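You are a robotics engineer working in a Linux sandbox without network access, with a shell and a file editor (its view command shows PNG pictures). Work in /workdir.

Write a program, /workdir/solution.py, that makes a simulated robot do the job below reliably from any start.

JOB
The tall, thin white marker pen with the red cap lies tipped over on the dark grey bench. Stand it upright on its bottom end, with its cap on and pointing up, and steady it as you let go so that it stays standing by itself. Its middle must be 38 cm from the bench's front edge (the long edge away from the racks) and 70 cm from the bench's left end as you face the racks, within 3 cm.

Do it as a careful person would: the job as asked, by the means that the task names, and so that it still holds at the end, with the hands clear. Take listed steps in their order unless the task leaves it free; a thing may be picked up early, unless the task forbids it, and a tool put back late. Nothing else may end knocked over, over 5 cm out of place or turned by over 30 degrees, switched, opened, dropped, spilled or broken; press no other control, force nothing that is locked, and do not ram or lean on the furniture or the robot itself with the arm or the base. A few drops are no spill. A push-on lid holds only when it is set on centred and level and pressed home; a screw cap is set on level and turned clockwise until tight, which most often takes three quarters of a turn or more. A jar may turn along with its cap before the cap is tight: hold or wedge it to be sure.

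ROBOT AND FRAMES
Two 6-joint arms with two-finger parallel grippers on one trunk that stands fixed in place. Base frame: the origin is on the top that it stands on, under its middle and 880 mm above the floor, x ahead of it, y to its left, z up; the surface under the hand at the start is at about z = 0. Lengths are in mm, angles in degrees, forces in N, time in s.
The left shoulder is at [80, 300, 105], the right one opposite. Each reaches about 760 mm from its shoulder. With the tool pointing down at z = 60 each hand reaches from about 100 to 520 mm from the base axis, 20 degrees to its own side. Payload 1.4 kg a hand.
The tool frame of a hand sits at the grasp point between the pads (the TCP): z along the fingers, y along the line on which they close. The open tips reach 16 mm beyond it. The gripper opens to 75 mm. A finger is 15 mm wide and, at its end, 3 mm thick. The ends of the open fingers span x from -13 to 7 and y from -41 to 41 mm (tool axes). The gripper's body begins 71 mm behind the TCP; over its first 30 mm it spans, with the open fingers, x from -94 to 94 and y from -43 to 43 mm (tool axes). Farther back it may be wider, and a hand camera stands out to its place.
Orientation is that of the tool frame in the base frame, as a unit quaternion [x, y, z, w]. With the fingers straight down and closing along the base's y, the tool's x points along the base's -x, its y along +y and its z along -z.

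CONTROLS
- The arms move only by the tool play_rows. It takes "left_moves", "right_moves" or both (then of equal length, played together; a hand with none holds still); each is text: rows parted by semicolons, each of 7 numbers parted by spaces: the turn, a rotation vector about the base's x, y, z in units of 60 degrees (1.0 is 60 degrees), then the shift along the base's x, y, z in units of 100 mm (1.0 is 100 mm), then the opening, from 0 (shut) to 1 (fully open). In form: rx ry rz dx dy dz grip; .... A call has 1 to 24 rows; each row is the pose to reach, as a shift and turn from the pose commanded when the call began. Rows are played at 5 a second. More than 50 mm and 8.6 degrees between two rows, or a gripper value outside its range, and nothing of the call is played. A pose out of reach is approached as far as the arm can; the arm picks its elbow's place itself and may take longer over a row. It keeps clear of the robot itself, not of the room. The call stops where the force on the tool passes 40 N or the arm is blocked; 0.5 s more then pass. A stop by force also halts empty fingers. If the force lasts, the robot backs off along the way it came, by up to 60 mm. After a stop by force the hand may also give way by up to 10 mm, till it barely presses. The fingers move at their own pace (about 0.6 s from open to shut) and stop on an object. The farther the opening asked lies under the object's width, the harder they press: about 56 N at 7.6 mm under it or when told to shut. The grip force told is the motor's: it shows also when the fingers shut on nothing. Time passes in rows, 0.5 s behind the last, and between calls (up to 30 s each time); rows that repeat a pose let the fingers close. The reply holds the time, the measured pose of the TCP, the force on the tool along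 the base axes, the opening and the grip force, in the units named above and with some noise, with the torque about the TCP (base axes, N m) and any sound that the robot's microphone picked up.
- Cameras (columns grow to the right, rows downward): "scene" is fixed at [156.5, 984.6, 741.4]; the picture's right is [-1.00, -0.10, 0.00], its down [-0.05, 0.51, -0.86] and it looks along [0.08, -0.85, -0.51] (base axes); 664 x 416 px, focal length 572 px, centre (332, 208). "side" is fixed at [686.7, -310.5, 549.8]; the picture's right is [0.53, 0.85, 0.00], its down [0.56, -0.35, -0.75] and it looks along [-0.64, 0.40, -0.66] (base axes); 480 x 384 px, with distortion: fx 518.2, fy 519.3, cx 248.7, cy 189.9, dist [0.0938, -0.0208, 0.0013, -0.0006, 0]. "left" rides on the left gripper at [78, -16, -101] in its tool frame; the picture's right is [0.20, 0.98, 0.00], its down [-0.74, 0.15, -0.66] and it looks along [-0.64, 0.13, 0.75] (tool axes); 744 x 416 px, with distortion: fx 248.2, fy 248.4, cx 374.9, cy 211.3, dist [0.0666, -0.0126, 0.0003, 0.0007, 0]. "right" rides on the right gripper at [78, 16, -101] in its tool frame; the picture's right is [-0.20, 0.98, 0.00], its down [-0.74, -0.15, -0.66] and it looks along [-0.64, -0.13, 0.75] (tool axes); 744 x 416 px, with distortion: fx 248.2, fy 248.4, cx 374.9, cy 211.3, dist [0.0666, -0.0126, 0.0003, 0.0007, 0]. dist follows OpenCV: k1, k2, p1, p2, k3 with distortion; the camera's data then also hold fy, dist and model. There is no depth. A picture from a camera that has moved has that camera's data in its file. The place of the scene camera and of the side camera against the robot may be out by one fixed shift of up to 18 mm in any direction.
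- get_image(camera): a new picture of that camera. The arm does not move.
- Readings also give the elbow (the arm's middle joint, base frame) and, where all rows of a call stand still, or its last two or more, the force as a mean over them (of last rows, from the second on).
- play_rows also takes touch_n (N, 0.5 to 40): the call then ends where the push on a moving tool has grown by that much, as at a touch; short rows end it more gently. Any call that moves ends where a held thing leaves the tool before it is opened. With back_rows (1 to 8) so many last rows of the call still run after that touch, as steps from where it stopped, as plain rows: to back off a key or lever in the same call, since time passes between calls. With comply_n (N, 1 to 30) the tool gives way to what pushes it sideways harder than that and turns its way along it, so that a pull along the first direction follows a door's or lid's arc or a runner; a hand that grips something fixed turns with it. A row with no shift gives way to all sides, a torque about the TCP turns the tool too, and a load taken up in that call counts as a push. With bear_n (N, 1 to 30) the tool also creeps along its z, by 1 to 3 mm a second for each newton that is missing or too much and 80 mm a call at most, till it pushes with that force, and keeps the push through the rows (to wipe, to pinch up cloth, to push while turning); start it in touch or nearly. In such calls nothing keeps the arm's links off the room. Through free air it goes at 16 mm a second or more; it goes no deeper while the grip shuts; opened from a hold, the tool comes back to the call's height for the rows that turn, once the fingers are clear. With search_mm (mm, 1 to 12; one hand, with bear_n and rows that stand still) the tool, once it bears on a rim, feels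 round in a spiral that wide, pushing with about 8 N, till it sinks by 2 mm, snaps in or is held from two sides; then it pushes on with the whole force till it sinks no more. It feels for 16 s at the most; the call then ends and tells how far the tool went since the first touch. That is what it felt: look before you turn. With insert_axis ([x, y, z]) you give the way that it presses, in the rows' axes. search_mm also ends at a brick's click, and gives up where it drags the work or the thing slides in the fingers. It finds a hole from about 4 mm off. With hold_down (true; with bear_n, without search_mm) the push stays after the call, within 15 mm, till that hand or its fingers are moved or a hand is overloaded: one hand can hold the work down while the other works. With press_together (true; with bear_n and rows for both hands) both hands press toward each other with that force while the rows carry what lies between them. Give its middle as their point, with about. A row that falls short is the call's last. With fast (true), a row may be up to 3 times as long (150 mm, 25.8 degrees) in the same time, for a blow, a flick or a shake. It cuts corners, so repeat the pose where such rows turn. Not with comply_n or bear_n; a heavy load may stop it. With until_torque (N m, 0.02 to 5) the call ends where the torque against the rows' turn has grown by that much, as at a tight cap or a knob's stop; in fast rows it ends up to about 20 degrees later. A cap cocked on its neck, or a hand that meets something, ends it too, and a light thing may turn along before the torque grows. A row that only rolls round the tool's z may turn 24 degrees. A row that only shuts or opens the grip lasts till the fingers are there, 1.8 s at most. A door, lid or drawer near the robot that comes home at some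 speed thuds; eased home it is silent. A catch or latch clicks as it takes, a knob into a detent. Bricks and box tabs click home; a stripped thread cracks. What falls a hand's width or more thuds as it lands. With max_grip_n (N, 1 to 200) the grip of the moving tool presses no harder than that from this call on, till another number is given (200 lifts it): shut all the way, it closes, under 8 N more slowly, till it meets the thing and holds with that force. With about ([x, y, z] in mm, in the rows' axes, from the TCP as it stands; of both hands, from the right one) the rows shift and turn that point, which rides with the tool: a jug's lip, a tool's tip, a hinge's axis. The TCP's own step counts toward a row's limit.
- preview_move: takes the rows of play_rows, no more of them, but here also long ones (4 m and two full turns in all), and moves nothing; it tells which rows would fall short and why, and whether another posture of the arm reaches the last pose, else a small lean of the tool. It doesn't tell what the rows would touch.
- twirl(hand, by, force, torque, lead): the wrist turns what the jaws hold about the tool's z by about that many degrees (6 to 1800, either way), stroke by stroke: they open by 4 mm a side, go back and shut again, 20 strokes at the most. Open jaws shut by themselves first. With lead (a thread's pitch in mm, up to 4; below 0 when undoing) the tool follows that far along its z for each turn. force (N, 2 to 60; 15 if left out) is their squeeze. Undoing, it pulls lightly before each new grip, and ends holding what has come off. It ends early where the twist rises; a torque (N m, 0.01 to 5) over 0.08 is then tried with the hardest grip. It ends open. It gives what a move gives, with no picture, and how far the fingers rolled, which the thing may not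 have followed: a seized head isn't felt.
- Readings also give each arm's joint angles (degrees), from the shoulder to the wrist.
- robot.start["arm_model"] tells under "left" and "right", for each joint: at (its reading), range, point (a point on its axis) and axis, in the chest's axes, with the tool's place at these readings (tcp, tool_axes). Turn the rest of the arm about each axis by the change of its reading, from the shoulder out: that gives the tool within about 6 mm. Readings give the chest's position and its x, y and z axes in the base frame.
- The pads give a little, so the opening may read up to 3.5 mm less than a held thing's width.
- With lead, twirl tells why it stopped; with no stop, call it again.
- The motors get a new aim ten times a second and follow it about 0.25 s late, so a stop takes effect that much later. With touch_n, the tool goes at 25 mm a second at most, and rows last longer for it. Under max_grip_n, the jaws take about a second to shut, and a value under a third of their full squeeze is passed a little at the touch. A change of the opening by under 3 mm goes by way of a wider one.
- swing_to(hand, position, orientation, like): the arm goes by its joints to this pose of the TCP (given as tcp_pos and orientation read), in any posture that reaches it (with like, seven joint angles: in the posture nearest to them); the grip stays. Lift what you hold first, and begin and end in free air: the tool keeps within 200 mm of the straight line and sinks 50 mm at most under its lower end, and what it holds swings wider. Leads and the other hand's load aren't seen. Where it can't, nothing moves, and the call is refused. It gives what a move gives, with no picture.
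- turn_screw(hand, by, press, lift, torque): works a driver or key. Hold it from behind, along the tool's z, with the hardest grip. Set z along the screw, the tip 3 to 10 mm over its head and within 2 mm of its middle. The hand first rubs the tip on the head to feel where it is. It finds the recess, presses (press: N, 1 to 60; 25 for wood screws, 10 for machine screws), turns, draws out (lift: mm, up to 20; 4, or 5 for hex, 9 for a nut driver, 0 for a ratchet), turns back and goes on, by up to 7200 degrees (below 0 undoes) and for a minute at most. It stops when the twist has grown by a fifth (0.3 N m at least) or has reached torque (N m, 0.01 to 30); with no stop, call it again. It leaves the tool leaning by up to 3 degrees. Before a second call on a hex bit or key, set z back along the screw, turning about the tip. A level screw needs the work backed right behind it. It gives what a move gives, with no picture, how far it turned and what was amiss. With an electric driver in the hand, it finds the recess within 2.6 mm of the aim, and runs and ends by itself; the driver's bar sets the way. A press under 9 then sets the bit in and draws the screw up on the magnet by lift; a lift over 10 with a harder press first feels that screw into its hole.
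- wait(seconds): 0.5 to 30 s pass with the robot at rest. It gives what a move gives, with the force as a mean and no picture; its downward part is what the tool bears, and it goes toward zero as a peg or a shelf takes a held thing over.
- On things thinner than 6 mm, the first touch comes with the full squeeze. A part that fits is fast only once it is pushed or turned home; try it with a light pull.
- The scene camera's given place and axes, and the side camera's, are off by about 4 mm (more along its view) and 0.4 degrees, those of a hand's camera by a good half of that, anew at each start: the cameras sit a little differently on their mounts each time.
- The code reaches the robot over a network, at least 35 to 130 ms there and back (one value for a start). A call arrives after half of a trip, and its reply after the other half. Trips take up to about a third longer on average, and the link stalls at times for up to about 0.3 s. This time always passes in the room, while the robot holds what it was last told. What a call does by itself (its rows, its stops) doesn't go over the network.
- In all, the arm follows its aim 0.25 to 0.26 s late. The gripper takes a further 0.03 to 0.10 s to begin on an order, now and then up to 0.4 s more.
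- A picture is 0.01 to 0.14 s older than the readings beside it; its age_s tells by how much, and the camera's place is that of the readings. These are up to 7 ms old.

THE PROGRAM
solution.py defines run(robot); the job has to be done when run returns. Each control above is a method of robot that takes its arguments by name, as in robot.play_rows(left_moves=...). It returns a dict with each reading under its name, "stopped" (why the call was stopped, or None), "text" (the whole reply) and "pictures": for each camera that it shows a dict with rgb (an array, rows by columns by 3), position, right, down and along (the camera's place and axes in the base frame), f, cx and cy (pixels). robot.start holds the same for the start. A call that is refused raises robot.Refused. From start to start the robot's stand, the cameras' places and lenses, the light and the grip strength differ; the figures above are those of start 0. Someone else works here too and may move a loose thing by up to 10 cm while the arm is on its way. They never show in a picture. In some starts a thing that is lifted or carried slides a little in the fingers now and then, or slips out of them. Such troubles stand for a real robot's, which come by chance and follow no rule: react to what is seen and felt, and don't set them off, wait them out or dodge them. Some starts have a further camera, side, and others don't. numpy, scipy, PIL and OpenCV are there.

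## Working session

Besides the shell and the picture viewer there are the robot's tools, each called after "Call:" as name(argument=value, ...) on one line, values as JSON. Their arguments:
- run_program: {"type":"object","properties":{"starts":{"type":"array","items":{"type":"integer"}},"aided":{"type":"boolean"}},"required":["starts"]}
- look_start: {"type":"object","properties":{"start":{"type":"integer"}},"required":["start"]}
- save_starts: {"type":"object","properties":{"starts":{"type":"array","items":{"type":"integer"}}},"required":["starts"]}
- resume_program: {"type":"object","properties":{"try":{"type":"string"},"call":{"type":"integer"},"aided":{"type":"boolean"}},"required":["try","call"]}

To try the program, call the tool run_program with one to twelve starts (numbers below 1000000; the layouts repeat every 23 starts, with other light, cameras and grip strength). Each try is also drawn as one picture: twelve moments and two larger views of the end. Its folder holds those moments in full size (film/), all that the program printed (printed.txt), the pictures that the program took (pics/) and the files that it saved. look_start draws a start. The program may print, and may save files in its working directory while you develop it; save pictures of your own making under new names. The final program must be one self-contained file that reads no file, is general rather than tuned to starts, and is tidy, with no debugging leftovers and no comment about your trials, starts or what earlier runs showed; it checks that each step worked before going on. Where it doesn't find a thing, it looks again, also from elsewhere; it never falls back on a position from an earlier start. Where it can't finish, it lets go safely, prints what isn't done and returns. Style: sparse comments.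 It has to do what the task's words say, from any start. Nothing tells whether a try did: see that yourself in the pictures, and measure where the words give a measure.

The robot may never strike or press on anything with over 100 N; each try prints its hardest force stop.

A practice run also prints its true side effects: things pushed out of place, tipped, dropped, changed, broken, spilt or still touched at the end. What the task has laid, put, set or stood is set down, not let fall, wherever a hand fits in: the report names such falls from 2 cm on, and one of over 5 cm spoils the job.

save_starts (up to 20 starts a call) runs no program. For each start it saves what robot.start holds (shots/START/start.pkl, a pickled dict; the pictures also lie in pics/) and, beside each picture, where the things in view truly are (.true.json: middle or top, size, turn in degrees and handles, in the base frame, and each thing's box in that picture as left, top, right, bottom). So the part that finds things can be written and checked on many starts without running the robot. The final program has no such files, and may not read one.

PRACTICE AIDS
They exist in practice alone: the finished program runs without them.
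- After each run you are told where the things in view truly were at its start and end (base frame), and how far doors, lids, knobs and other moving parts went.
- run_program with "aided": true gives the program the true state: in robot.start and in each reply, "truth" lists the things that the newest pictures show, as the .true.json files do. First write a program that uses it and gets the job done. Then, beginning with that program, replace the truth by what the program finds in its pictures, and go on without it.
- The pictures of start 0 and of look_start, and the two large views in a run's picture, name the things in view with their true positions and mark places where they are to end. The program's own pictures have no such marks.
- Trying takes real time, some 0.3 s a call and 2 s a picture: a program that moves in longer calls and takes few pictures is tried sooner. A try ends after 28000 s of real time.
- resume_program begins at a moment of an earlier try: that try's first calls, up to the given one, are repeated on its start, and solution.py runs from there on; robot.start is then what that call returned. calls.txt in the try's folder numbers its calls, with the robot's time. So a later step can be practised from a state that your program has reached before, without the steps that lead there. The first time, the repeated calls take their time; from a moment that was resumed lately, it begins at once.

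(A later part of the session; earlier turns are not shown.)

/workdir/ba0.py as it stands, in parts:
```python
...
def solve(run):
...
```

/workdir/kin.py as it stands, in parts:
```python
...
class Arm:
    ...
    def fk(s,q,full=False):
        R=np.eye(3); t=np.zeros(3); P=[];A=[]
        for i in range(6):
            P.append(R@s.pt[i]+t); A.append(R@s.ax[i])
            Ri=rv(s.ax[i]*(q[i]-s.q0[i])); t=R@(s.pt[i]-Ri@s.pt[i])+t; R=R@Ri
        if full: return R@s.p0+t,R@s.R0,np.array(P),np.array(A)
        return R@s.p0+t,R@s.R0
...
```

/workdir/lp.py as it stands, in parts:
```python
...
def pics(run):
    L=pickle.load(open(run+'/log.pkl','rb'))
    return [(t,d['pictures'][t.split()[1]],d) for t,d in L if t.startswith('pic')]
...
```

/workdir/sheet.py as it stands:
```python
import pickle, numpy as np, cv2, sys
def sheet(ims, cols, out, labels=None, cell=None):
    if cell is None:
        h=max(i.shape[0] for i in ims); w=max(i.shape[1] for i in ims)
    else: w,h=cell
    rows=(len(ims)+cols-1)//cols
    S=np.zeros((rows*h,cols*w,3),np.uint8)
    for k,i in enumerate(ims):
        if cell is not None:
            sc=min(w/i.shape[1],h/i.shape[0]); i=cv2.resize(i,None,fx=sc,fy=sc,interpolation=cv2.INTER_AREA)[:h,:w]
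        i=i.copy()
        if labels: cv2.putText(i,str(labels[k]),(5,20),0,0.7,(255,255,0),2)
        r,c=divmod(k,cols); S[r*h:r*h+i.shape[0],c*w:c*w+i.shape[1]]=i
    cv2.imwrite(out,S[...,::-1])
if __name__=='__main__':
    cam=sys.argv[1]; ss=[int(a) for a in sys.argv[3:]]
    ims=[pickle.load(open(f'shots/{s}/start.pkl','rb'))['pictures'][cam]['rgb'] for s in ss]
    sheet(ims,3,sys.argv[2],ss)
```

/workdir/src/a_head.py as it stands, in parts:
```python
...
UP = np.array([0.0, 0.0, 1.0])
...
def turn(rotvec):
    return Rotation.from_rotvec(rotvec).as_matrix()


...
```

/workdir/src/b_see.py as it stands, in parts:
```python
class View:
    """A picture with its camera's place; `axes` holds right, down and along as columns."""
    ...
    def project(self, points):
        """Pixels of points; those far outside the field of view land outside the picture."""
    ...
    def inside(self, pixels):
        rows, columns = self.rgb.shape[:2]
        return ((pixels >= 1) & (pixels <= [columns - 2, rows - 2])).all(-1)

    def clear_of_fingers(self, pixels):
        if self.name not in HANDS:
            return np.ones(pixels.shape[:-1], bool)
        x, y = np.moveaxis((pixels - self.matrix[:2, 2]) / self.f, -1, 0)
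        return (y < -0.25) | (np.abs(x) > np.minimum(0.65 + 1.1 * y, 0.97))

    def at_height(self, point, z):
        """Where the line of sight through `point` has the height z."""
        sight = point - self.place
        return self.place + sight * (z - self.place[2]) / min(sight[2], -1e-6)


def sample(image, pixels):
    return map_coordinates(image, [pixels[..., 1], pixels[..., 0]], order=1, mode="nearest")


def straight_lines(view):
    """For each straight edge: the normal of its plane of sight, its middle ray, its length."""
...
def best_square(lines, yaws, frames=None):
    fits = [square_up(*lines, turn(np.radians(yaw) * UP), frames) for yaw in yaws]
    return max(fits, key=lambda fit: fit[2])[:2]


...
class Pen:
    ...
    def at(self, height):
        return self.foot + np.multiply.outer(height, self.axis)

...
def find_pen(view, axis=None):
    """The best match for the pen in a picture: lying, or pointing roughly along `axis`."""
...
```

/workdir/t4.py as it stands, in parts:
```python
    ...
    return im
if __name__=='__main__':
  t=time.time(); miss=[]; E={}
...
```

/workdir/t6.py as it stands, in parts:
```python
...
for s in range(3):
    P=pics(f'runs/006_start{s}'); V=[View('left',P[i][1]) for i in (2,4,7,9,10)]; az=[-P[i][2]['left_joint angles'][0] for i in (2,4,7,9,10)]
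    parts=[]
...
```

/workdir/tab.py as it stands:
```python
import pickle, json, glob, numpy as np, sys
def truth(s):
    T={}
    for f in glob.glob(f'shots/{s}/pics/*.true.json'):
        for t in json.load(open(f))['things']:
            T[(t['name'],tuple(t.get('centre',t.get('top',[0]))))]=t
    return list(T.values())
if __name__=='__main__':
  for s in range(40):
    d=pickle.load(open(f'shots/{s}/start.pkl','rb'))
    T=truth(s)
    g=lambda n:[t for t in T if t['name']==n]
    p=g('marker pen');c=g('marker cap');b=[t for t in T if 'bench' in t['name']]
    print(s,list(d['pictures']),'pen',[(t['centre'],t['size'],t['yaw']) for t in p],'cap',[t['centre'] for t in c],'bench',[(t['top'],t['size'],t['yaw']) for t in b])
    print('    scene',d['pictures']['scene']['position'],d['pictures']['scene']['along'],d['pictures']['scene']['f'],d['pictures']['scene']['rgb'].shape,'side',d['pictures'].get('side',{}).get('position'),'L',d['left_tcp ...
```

View /workdir/start0/pics/000_scene.png

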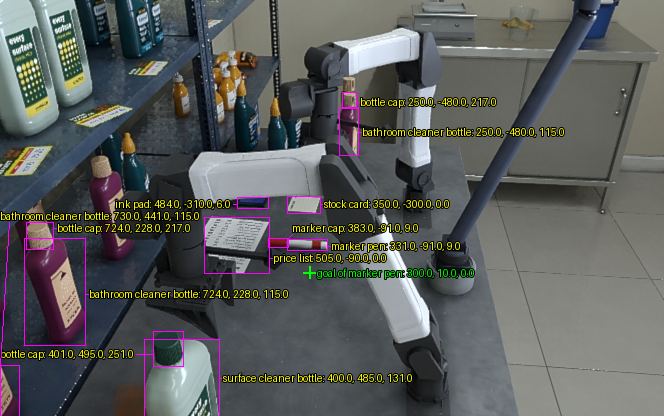

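View /workdir/dev/a.png

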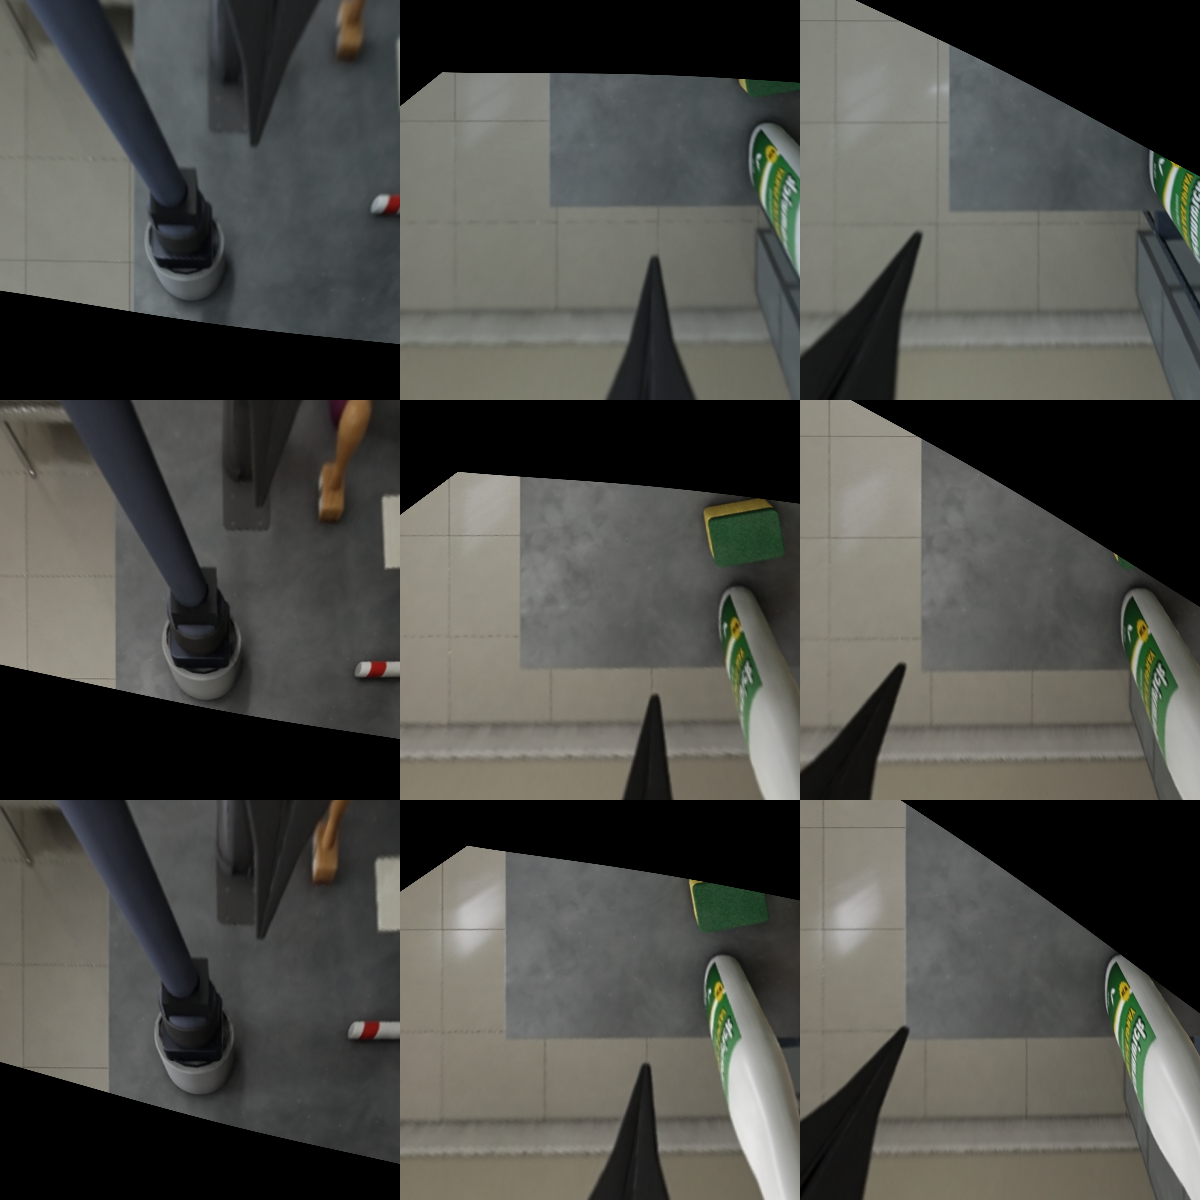

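```bash
cd /workdir && cat > t7.py <<'EOF'
from t4 import *
from kin import Arm,J
def edge(view, origin, outward):
    along=np.cross(UP,outward)
    out=np.arange(20,650,1.5); side=np.arange(-300,300,4.0)
    px=view.project(origin+out[:,None,None]*outward+side[None,:,None]*along)
    seen=view.inside(px)&view.clear_of_fingers(px)
    logs=np.log(np.stack([sample(view.rgb[...,k],px) for k in range(3)],-1)+8)
    col=np.stack([logs.mean(-1),3*(logs[...,0]-logs[...,2])],-1)
    step=gaussian_filter1d(col,3,axis=0,order=1)*7.5
    ok=cv2.erode(seen.astype(np.uint8),np.ones((13,1)))>0
    step=np.where(ok[...,None],step,0)
    # best window of 120 mm along the edge
    w=np.lib.stride_tricks.sliding_window_view(step,31,axis=1)[:,::3]
    q=np.percentile(w,[25,75],axis=-1); s=np.where(q[0]>0,q[0],np.where(q[1]<0,q[1],0))
    st=np.linalg.norm(s,axis=-1).max(1)
    pk=[(round(float(origin@outward+out[i]),1),round(float(st[i]),2)) for i in range(4,len(out)-4) if st[i]>0.1 and st[i]==st[i-4:i+5].max()]
    return pk
if __name__=='__main__':
  for s,(fx,ly,pc) in enumerate([(-80,710,(331,-91)),(-130,810,(281,10)),(-130,760,(281,-40))]):
    L=pickle.load(open(f'runs/006_start{s}/log.pkl','rb')); arm=Arm(L[0][1],'left')
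    P=pics(f'runs/006_start{s}'); print('stand',s,fx,ly)
    for i in range(2,14):
        v=View('left',P[i][1]); q=np.radians(P[i][2]['left_joint angles'])[J]; az=-np.degrees(q[0])
        fix,sd=best_square(straight_lines(v),range(-8,9,4)); w=Rotation.from_matrix(fix).as_rotvec()
        _,_,Pt,A=arm.fk(q,True); dq=np.linalg.solve(A[3:].T,w); d=dq@np.cross(A[3:],v.place-Pt[3:])
        F=turn(np.radians(az)*UP); v.axes=fix@v.axes; v.place=v.place+d
        pen=find_pen(v); e=None if pen is None else (v.at_height(pen.at(61),9)[:2]-pc,round(pen.at(61)[2]-9,1))
        print(i,round(az),np.degrees(w)@F,np.degrees(dq),d@F,'pen',e,'front',edge(v,np.array([60,v.place[1],0]),np.array([-1.,0,0]))[:3] if abs(az)>55 else '','left',edge(v,np.array([60,300,0]),np.array([0,1.,0]))[:4] if az>30 else '')
EOF
python3 t7.py
```

```text
stand 0 -80 710
2 -91 [ 2.9  0.8 -5.1] [ 0.8  0.8 -5.8] [-4.2 13.2 -0. ] pen (array([6.3, 4.7]), np.float64(1.3)) front [(6.5, 0.12), (81.5, 0.36)] left 
3 -65 [ 3.2  0.4 -4.8] [ 0.4  1.2 -5.6] [-2.6 13.3 -0.6] pen (array([6.9, 4.3]), np.float64(0.7)) front [] left 
4 -41 [ 3.1  0.7 -3.9] [ 0.7  1.3 -4.8] [-3.3 11.7 -0.2] pen (array([ 2.6, 13.6]), np.float64(-2.5)) front  left 
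5 -15 [ 2.5  0.1 -5. ] [ 0.1  0.5 -5.6] [-1.9 12.5 -0.6] pen (array([-2.5,  3.9]), np.float64(-2.2)) front  left 
6 10 [ 2.   0.2 -1.2] [ 0.2  1.5 -1.9] [-1.   5.6 -0.4] pen None front  left 
7 35 [ 1.5 -0.2 -5.3] [-0.2 -0.6 -5.4] [-1.  11.  -0.6] pen None front  left [(470.0, 0.2), (543.5, 0.13), (707.0, 0.42), (825.5, 0.19)]
8 60 [ 1.5  0.4 -4.9] [ 0.4 -0.4 -5.1] [-2.7 10.5 -0. ] pen None front [] left [(540.5, 0.11), (705.5, 0.39), (842.0, 0.19), (855.5, 0.16)]
9 85 [ 1.5  0.5 -4.9] [ 0.5 -0.4 -5.1] [-2.8 10.4  0.1] pen None front [(84.5, 0.4)] left [(710.0, 0.38)]
10 110 [ 1.4  1.  -5.1] [ 1.  -0.6 -5.2] [-4.4 10.4  0.6] pen None front [(81.5, 0.39), (489.5, 0.18), (503.0, 0.16)] left [(707.0, 0.42), (854.0, 0.14), (867.5, 0.17), (908.0, 0.26)]
11 60 [ 1.5  0.5 -4.8] [ 0.5 -0.4 -5. ] [-2.8 10.3  0.1] pen None front [] left [(705.5, 0.4), (845.0, 0.19), (857.0, 0.16), (896.0, 0.29)]
12 10 [ 1.9  0.2 -1.4] [ 0.2  1.2 -2. ] [-1.   5.6 -0.3] pen None front  left 
13 -40 [ 3.2  0.4 -3.9] [ 0.4  1.5 -4.9] [-2.4 12.  -0.6] pen (array([ 4.8, 11.9]), np.float64(-2.5)) front  left 
stand 1 -130 810
2 -90 [-0.4 -2.1 -2.6] [-2.1 -1.3 -2.3] [ 5.8  3.3 -2.1] pen (array([13. , -2.6]), np.float64(-2.8)) front [(42.5, 0.1), (120.5, 0.39)] left 
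3 -65 [-0.  -2.7 -2.4] [-2.7 -0.9 -2.2] [ 7.5  3.5 -2.7] pen (array([17.1, -3.3]), np.float64(-2.8)) front [] left 
4 -40 [-0.6 -2.4 -2.6] [-2.4 -1.5 -2.2] [ 6.5  2.9 -2.3] pen (array([10.2, -1.7]), np.float64(-5.6)) front  left 
5 -15 [-0.4 -2.9 -2.6] [-2.9 -1.3 -2.3] [ 8.2  3.3 -2.9] pen None front  left 
6 10 [-0.5 -3.1  1.3] [-3.1  0.1  1.4] [ 9.8 -2.9 -3.1] pen None front  left 
7 35 [-0.7 -3.2 -2.5] [-3.2 -1.6 -2.1] [ 9.   2.6 -3.1] pen None front  left [(546.5, 0.17), (560.0, 0.73), (579.5, 0.9), (654.5, 0.11)]
8 60 [-0.9 -3.1 -2.8] [-3.1 -1.9 -2.2] [ 8.7  2.6 -3.1] pen None front [] left [(546.5, 0.16), (560.0, 0.88), (578.0, 0.65), (653.0, 0.12)]
9 85 [-1.  -2.9 -2.6] [-2.9 -1.9 -2. ] [ 8.   2.2 -2.7] pen None front [(117.5, 0.34)] left [(576.5, 0.47)]
10 110 [-1.2 -2.5 -2.7] [-2.5 -2.2 -2. ] [ 6.8  1.9 -2.3] pen None front [(116.0, 0.36), (489.5, 0.22), (500.0, 0.16)] left [(809.0, 0.35), (887.0, 0.19), (899.0, 0.19), (942.5, 0.34)]
11 60 [-0.8 -3.2 -2.7] [-3.2 -1.8 -2.2] [ 8.8  2.6 -3. ] pen None front [] left [(546.5, 0.16), (560.0, 0.84), (578.0, 0.58), (807.5, 0.32)]
12 10 [-0.6 -3.2  1.3] [-3.2 -0.   1.4] [10.2 -3.1 -3.2] pen None front  left 
13 -40 [-0.6 -2.5 -3. ] [-2.5 -1.6 -2.5] [ 6.7  3.5 -2.5] pen (array([11.8, -2.1]), np.float64(-4.8)) front  left 
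stand 2 -130 760
2 -90 [-2.1  1.1  0.7] [ 1.1 -1.7  1.4] [-3.2 -4.9  1.8] pen (array([-0.6, -4.4]), np.float64(-0.5)) front [(5.0, 0.11), (15.5, 0.12), (138.5, 0.4)] left 
3 -65 [-2.1  0.4  0.9] [ 0.4 -1.6  1.6] [-1.  -5.2  1.1] pen (array([  0.3, -10.1]), np.float64(2.0)) front [] left 
4 -40 [-2.3  0.6  0.6] [ 0.6 -1.9  1.4] [-1.5 -5.2  1.3] pen (array([-3.5, -9.2]), np.float64(1.2)) front  left 
5 -15 [-2.2  0.4  1. ] [ 0.4 -1.7  1.8] [-1.  -5.7  1.1] pen None front  left 
6 10 [-2.7  0.2  4.5] [ 0.2 -0.8  5.2] [  0.8 -12.1   1. ] pen None front  left 
7 36 [-2.9  0.1  0.6] [ 0.1 -2.5  1.7] [-0.1 -6.4  0.9] pen None front  left [(503.0, 0.4), (519.5, 0.59), (596.0, 0.1), (753.5, 0.37)]
8 60 [-3.1  0.3  0.5] [ 0.2 -2.7  1.6] [-0.6 -6.5  1.1] pen None front [] left [(489.5, 0.14), (503.0, 0.5), (518.0, 0.41), (593.0, 0.11)]
9 85 [-3.2  0.6  0.9] [ 0.6 -2.6  2. ] [-1.5 -7.3  1.5] pen None front [(132.5, 0.37)] left [(591.5, 0.14), (750.5, 0.12)]
10 110 [-3.3  0.9  0.9] [ 0.9 -2.7  2.1] [-2.5 -7.5  1.8] pen None front [(131.0, 0.44), (494.0, 0.22), (506.0, 0.2)] left [(758.0, 0.38), (873.5, 0.2), (885.5, 0.21), (927.5, 0.35)]
11 60 [-3.2  0.3  0.5] [ 0.3 -2.8  1.7] [-0.7 -6.7  1.2] pen None front [] left [(491.0, 0.12), (503.0, 0.55), (518.0, 0.44), (591.5, 0.12)]
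12 10 [-2.8  0.2  4.5] [ 0.2 -0.9  5.2] [  0.6 -12.1   1.1] pen None front  left 
13 -40 [-2.   0.7  1.4] [ 0.7 -1.3  2. ] [-1.7 -5.8  1.4] pen (array([-1. , -4.6]), np.float64(-0.9)) front  left 
```

```bash
cd /workdir && cut -c1-200 runs/007_start2/printed.txt; python3 - <<'EOF'
import pickle,numpy as np
from scipy.spatial.transform import Rotation as R
L=pickle.load(open('runs/007_start2/log.pkl','rb'))
print(L[0][1]['arm_model']['right']['range'], L[0][1].keys())
prev=None
for t,d in L[-60:]:
    if t=='move':
        r=R.from_quat(d['right_orientation']); 
        if prev is not None: print(d['time'],d['right_tcp_pos'],(r*prev.inv()).as_rotvec(degrees=True).round(2),d['right_joint angles'])
        prev=r
print(L[-2][1]['truth'][:3] if isinstance(L[-2][1]['truth'],list) else L[-2][1]['truth'])
print([d['text'] for t,d in L if t=='move'][-3])
EOF
```

```text
hi [268.8  40.6 121.1] [1.2, 1.8, 0.6] 75.1 0.1 [281.0, -40.0, 9.0] [333.0, -41.0, 9.0] 90 [-2.0, 20.0]
STOP stopped in row 3 (right hand): the force on the tool changed by as much as was asked; the commanded pose now lies on the row's line, as far along as the tool got
camtouch [270.   38.7  64.6] [-1.8, -2.2, 5.7] 75.1 0.0 [281.0, -40.0, 9.0] [333.0, -41.0, 9.0] 90 [-2.0, 20.0]
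 [269.   38.1 119.5] [0.3, 1.9, -3.1] 75.1 0.0 [281.0, -40.0, 9.0] [333.0, -41.0, 9.0] 90 [-2.0, 20.0]
pre [322.7 -41.7  42.8] [-4.5, -1.4, -0.8] 44.9 0.1 [281.0, -40.0, 9.0] [333.0, -41.0, 9.0] 90 [-2.0, 20.0]
STOP stopped in row 2 (right hand): the force on the tool changed by as much as was asked; the commanded pose now lies on the row's line, as far along as the tool got
touch [322.4 -39.6  19.4] [-3.5, -2.4, -0.3] 44.9 0.2 [281.0, -40.0, 9.0] [333.0, -41.0, 9.0] 90 [-2.0, 20.0]
back [321.8 -39.8  20.3] [-1.6, -1.4, -1.2] 44.9 0.1 [281.0, -40.0, 9.0] [333.0, -41.0, 9.0] 90 [-2.0, 20.0]
shut [322.3 -38.9  21.8] [0.1, 0.1, 0.7] 17.4 16.0 [281.0, -46.0, 9.0] [333.0, -42.0, 9.0] 90 [-3.0, 20.0]
lift [323.2 -38.5  34.5] [0.5, -0.7, -1.6] 17.4 16.4 [282.0, -45.0, 21.0] [334.0, -42.0, 21.0] 90 [9.0, 32.0]
erect [254.7  47.4 123.5] [0.7, 2.7, 0.3] 17.4 15.7 [270.0, 50.0, 68.0] [267.0, 54.0, 119.0] 5 [6.0, 129.0]
down0 [254.7  47.7 122.3] [0.5, -0.1, 0.9] 17.4 16.5 [270.0, 50.0, 67.0] [267.0, 54.0, 119.0] 5 [5.0, 129.0]
down1 [254.8  47.8 119.8] [-0.3, -1.3, 1.2] 17.4 16.1 [270.0, 50.0, 64.0] [267.0, 54.0, 116.0] 5 [3.0, 126.0]
down2 [254.3  47.8 116.9] [-0.3, 0.1, 1.7] 17.4 16.0 [270.0, 50.0, 62.0] [267.0, 54.0, 113.0] 5 [0.0, 123.0]
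down3 [255.2  48.5 116.5] [-0.6, 0.0, 2.8] 17.4 16.2 [271.0, 52.0, 62.0] [267.0, 55.0, 113.0] 5 [0.0, 123.0]
down4 [255.3  49.8 116.2] [-0.9, -1.0, 3.0] 17.4 16.1 [271.0, 53.0, 61.0] [268.0, 56.0, 113.0] 5 [0.0, 123.0]
down5 [256.4  50.4 116.1] [-0.5, 0.4, 1.8] 17.4 16.0 [272.0, 54.0, 61.0] [268.0, 57.0, 113.0] 5 [0.0, 123.0]
down6 [256.5  51.  115.7] [-0.2, -1.9, 3.0] 17.4 16.1 [272.0, 55.0, 61.0] [268.0, 57.0, 113.0] 5 [0.0, 123.0]
down7 [257.4  51.8 115.5] [-0.7, 0.2, 4.6] 17.4 16.4 [273.0, 57.0, 61.0] [269.0, 59.0, 113.0] 5 [0.0, 123.0]
down8 [257.5  52.9 115. ] [-0.7, -0.9, 4.0] 17.4 16.2 [274.0, 58.0, 61.0] [270.0, 59.0, 113.0] 5 [0.0, 123.0]
down9 [258.4  53.5 114.7] [-0.8, -1.0, 6.2] 17.4 15.9 [274.0, 59.0, 61.0] [270.0, 60.0, 113.0] 5 [0.0, 123.0]
down10 [258.7  54.8 114.5] [0.3, -0.4, 6.0] 17.4 16.6 [274.0, 59.0, 61.0] [271.0, 61.0, 113.0] 4 [0.0, 123.0]
down11 [259.3  55.1 114.3] [-0.9, -0.8, 6.5] 17.4 15.7 [274.0, 60.0, 61.0] [271.0, 62.0, 113.0] 4 [0.0, 123.0]
down12 [259.3  56.6 113.7] [-0.3, -0.5, 6.5] 17.4 16.4 [275.0, 61.0, 61.0] [272.0, 63.0, 113.0] 4 [0.0, 123.0]
down13 [260.   57.8 113.2] [-0.7, -1.2, 6.6] 17.4 16.4 [275.0, 62.0, 61.0] [273.0, 65.0, 113.0] 4 [0.0, 123.0]
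open [255.4  51.2  94.3] [1.2, -0.5, 1.2] 22.3 0.1 [275.0, 59.0, 61.0] [272.0, 60.0, 113.0] 3 [0.0, 123.0]
open [254.6  49.8  91.5] [0.3, 0.0, -0.8] 60.4 0.0 [277.0, 59.0, 61.0] [275.0, 59.0, 113.0] 2 [0.0, 123.0]
away [216.3  -3.9 112.3] [1.2, 2.1, 1.0] 60.4 0.1 [278.0, 58.0, 61.0] [278.0, 58.0, 113.0] 0 [0.0, 122.0]
[[-148.0, 173.0], [-88.0, 118.0], [0.0, 0.0], [2.0, 175.0], [-88.0, 88.0], [2.0, 178.0], [-118.0, 118.0]] dict_keys(['stopped', 'text', 'time', 'left_tcp_pos', 'left_orientation', 'left_wrist_force', 'left_wrist_torque', 'left_width', 'left_grasp_force', 'left_joint angles', 'left_elbow', 'right_tcp_pos', 'right_orientation', 'right_wrist_force', 'right_wrist_torque', 'right_width', 'right_grasp_force', 'right_joint angles', 'right_elbow', 'chest position', 'chest axes', 'truth', 'pictures', 'arm_model'])
15.7 [324.1, -37.6, 98.9] [-33.96  64.33 -47.12] [40.4, 30.3, 0.0, 72.1, 77.7, 89.9, 39.8]
17.3 [322.7, -41.7, 42.8] [-0.2  17.72 -1.14] [36.0, 45.3, 0.0, 65.6, 83.7, 79.7, 35.2]
19.6 [322.4, -39.6, 19.4] [-0.06  0.36  0.36] [36.2, 47.0, 0.0, 68.2, 79.8, 79.5, 35.1]
20.8 [321.8, -39.8, 20.3] [0.39 0.11 0.28] [36.2, 46.8, 0.0, 68.4, 79.7, 79.3, 34.7]
24.9 [322.3, -38.9, 21.8] [ 0.21 -0.24 -0.15] [36.2, 46.7, 0.0, 68.0, 79.9, 79.2, 34.8]
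26.2 [323.2, -38.5, 34.5] [0. 0. 0.] [36.2, 46.4, 0.0, 65.7, 82.5, 79.2, 34.8]
30.8 [254.7, 47.4, 123.5] [ 42.19 -82.04  42.41] [64.1, -12.1, 0.0, 144.6, -23.6, 98.9, 3.1]
32.5 [254.7, 47.7, 122.3] [ 0.16 -0.1   0.07] [64.1, -11.9, 0.0, 144.8, -24.3, 98.9, 3.1]
33.8 [254.8, 47.8, 119.8] [-0.13  0.04 -0.03] [64.1, -11.5, 0.0, 145.1, -24.9, 98.9, 3.1]
35.1 [254.3, 47.8, 116.9] [0. 0. 0.] [64.2, -11.2, 0.0, 145.7, -25.8, 98.9, 3.1]
36.5 [255.2, 48.5, 116.5] [ 0.52 -0.3  -0.08] [64.1, -10.8, 0.0, 146.0, -27.0, 98.9, 3.1]
37.8 [255.3, 49.8, 116.2] [ 0.45 -0.13  0.12] [64.2, -10.4, 0.0, 146.2, -28.1, 98.9, 3.1]
39.1 [256.4, 50.4, 116.1] [ 0.41 -0.25  0.03] [64.1, -10.1, 0.0, 146.6, -29.3, 98.9, 3.1]
40.5 [256.5, 51.0, 115.7] [ 0.39 -0.26 -0.11] [64.1, -9.9, 0.0, 146.9, -30.2, 98.8, 3.1]
41.8 [257.4, 51.8, 115.5] [ 0.53 -0.27  0.13] [64.0, -9.4, 0.0, 147.3, -31.8, 98.8, 3.1]
43.1 [257.5, 52.9, 115.0] [ 0.47 -0.22 -0.05] [64.1, -9.0, 0.0, 147.5, -32.8, 98.8, 3.0]
44.4 [258.4, 53.5, 114.7] [ 0.45 -0.31  0.07] [64.0, -8.6, 0.0, 148.0, -34.3, 98.8, 2.9]
45.8 [258.7, 54.8, 114.5] [ 0.41 -0.25  0.03] [64.1, -8.2, 0.0, 148.2, -35.5, 98.9, 2.9]
47.1 [259.3, 55.1, 114.3] [ 0.53 -0.37 -0.19] [64.0, -7.7, 0.0, 148.7, -37.0, 98.8, 2.8]
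48.4 [259.3, 56.6, 113.7] [ 0.43 -0.24  0.17] [64.1, -7.2, 0.0, 148.9, -38.2, 98.9, 2.8]
49.8 [260.0, 57.8, 113.2] [ 0.63 -0.32  0.02] [64.1, -6.6, 0.0, 149.2, -40.0, 98.9, 2.8]
52.0 [255.4, 51.2, 94.3] [-4.2   1.87 -0.01] [64.4, -6.1, 0.0, 149.4, -35.9, 99.2, 2.8]
54.1 [254.6, 49.8, 91.5] [-0.63  0.32 -0.02] [64.4, -6.2, 0.0, 149.3, -35.1, 99.2, 2.8]
55.7 [216.3, -3.9, 112.3] [-0.27 -0.11  0.26] [67.7, -28.4, 0.0, 157.7, -21.0, 102.2, 3.5]
[{'name': 'marker pen', 'centre': [278.0, 58.0, 61.0], 'size': [18.0, 17.0, 122.0], 'yaw': 36.0, 'tilt': 0, 'foot_top_z': [0.0, 122.0]}, {'name': 'pricing bench', 'top': [226.0, 60.0, 0.0], 'size': [1380.0, 703.0], 'yaw': -90.0}, {'name': 'marker cap', 'centre': [278.0, 58.0, 113.0], 'size': [18.0, 18.0, 44.0], 'yaw': 36.0, 'tilt': 0, 'foot_top_z': [91.0, 135.0]}]
time: 52.0
left_tcp_pos: [189.1, 146.8, 231.1]
left_orientation: [0.411, 0.892, -0.081, 0.171]
left_wrist_force: [-0.4, 0.0, 0.1]
left_mean force: [0.13, -0.05, -0.1]
left_wrist_torque: [0.01, 0.02, 0.04]
left_width: 0.2
left_grasp_force: 43.4
left_joint angles: [49.7, -20.2, 0.0, 96.2, 82.2, 89.8, 0.2]
left_elbow: [13.1, 354.2, 352.6]
right_tcp_pos: [255.4, 51.2, 94.3]
right_orientation: [-0.371, 0.714, 0.273, 0.528]
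right_wrist_force: [1.2, -0.5, 1.2]
right_mean force: [0.56, -0.26, 2.25]
right_wrist_torque: [0.07, -0.05, 0.01]
right_width: 22.3
right_grasp_force: 0.1
right_joint angles: [64.4, -6.1, 0.0, 149.4, -35.9, 99.2, 2.8]
right_elbow: [56.4, -308.6, 364.7]
right joints allow a turn about the tool's z of: [110.0, -120.0]
chest position: [-0.0, -0.1, 104.9]
chest axes: [[1.0, 0.0, 0.0], [0.0, 1.0, 0.0], [0.0, 0.0, 1.0]]
```

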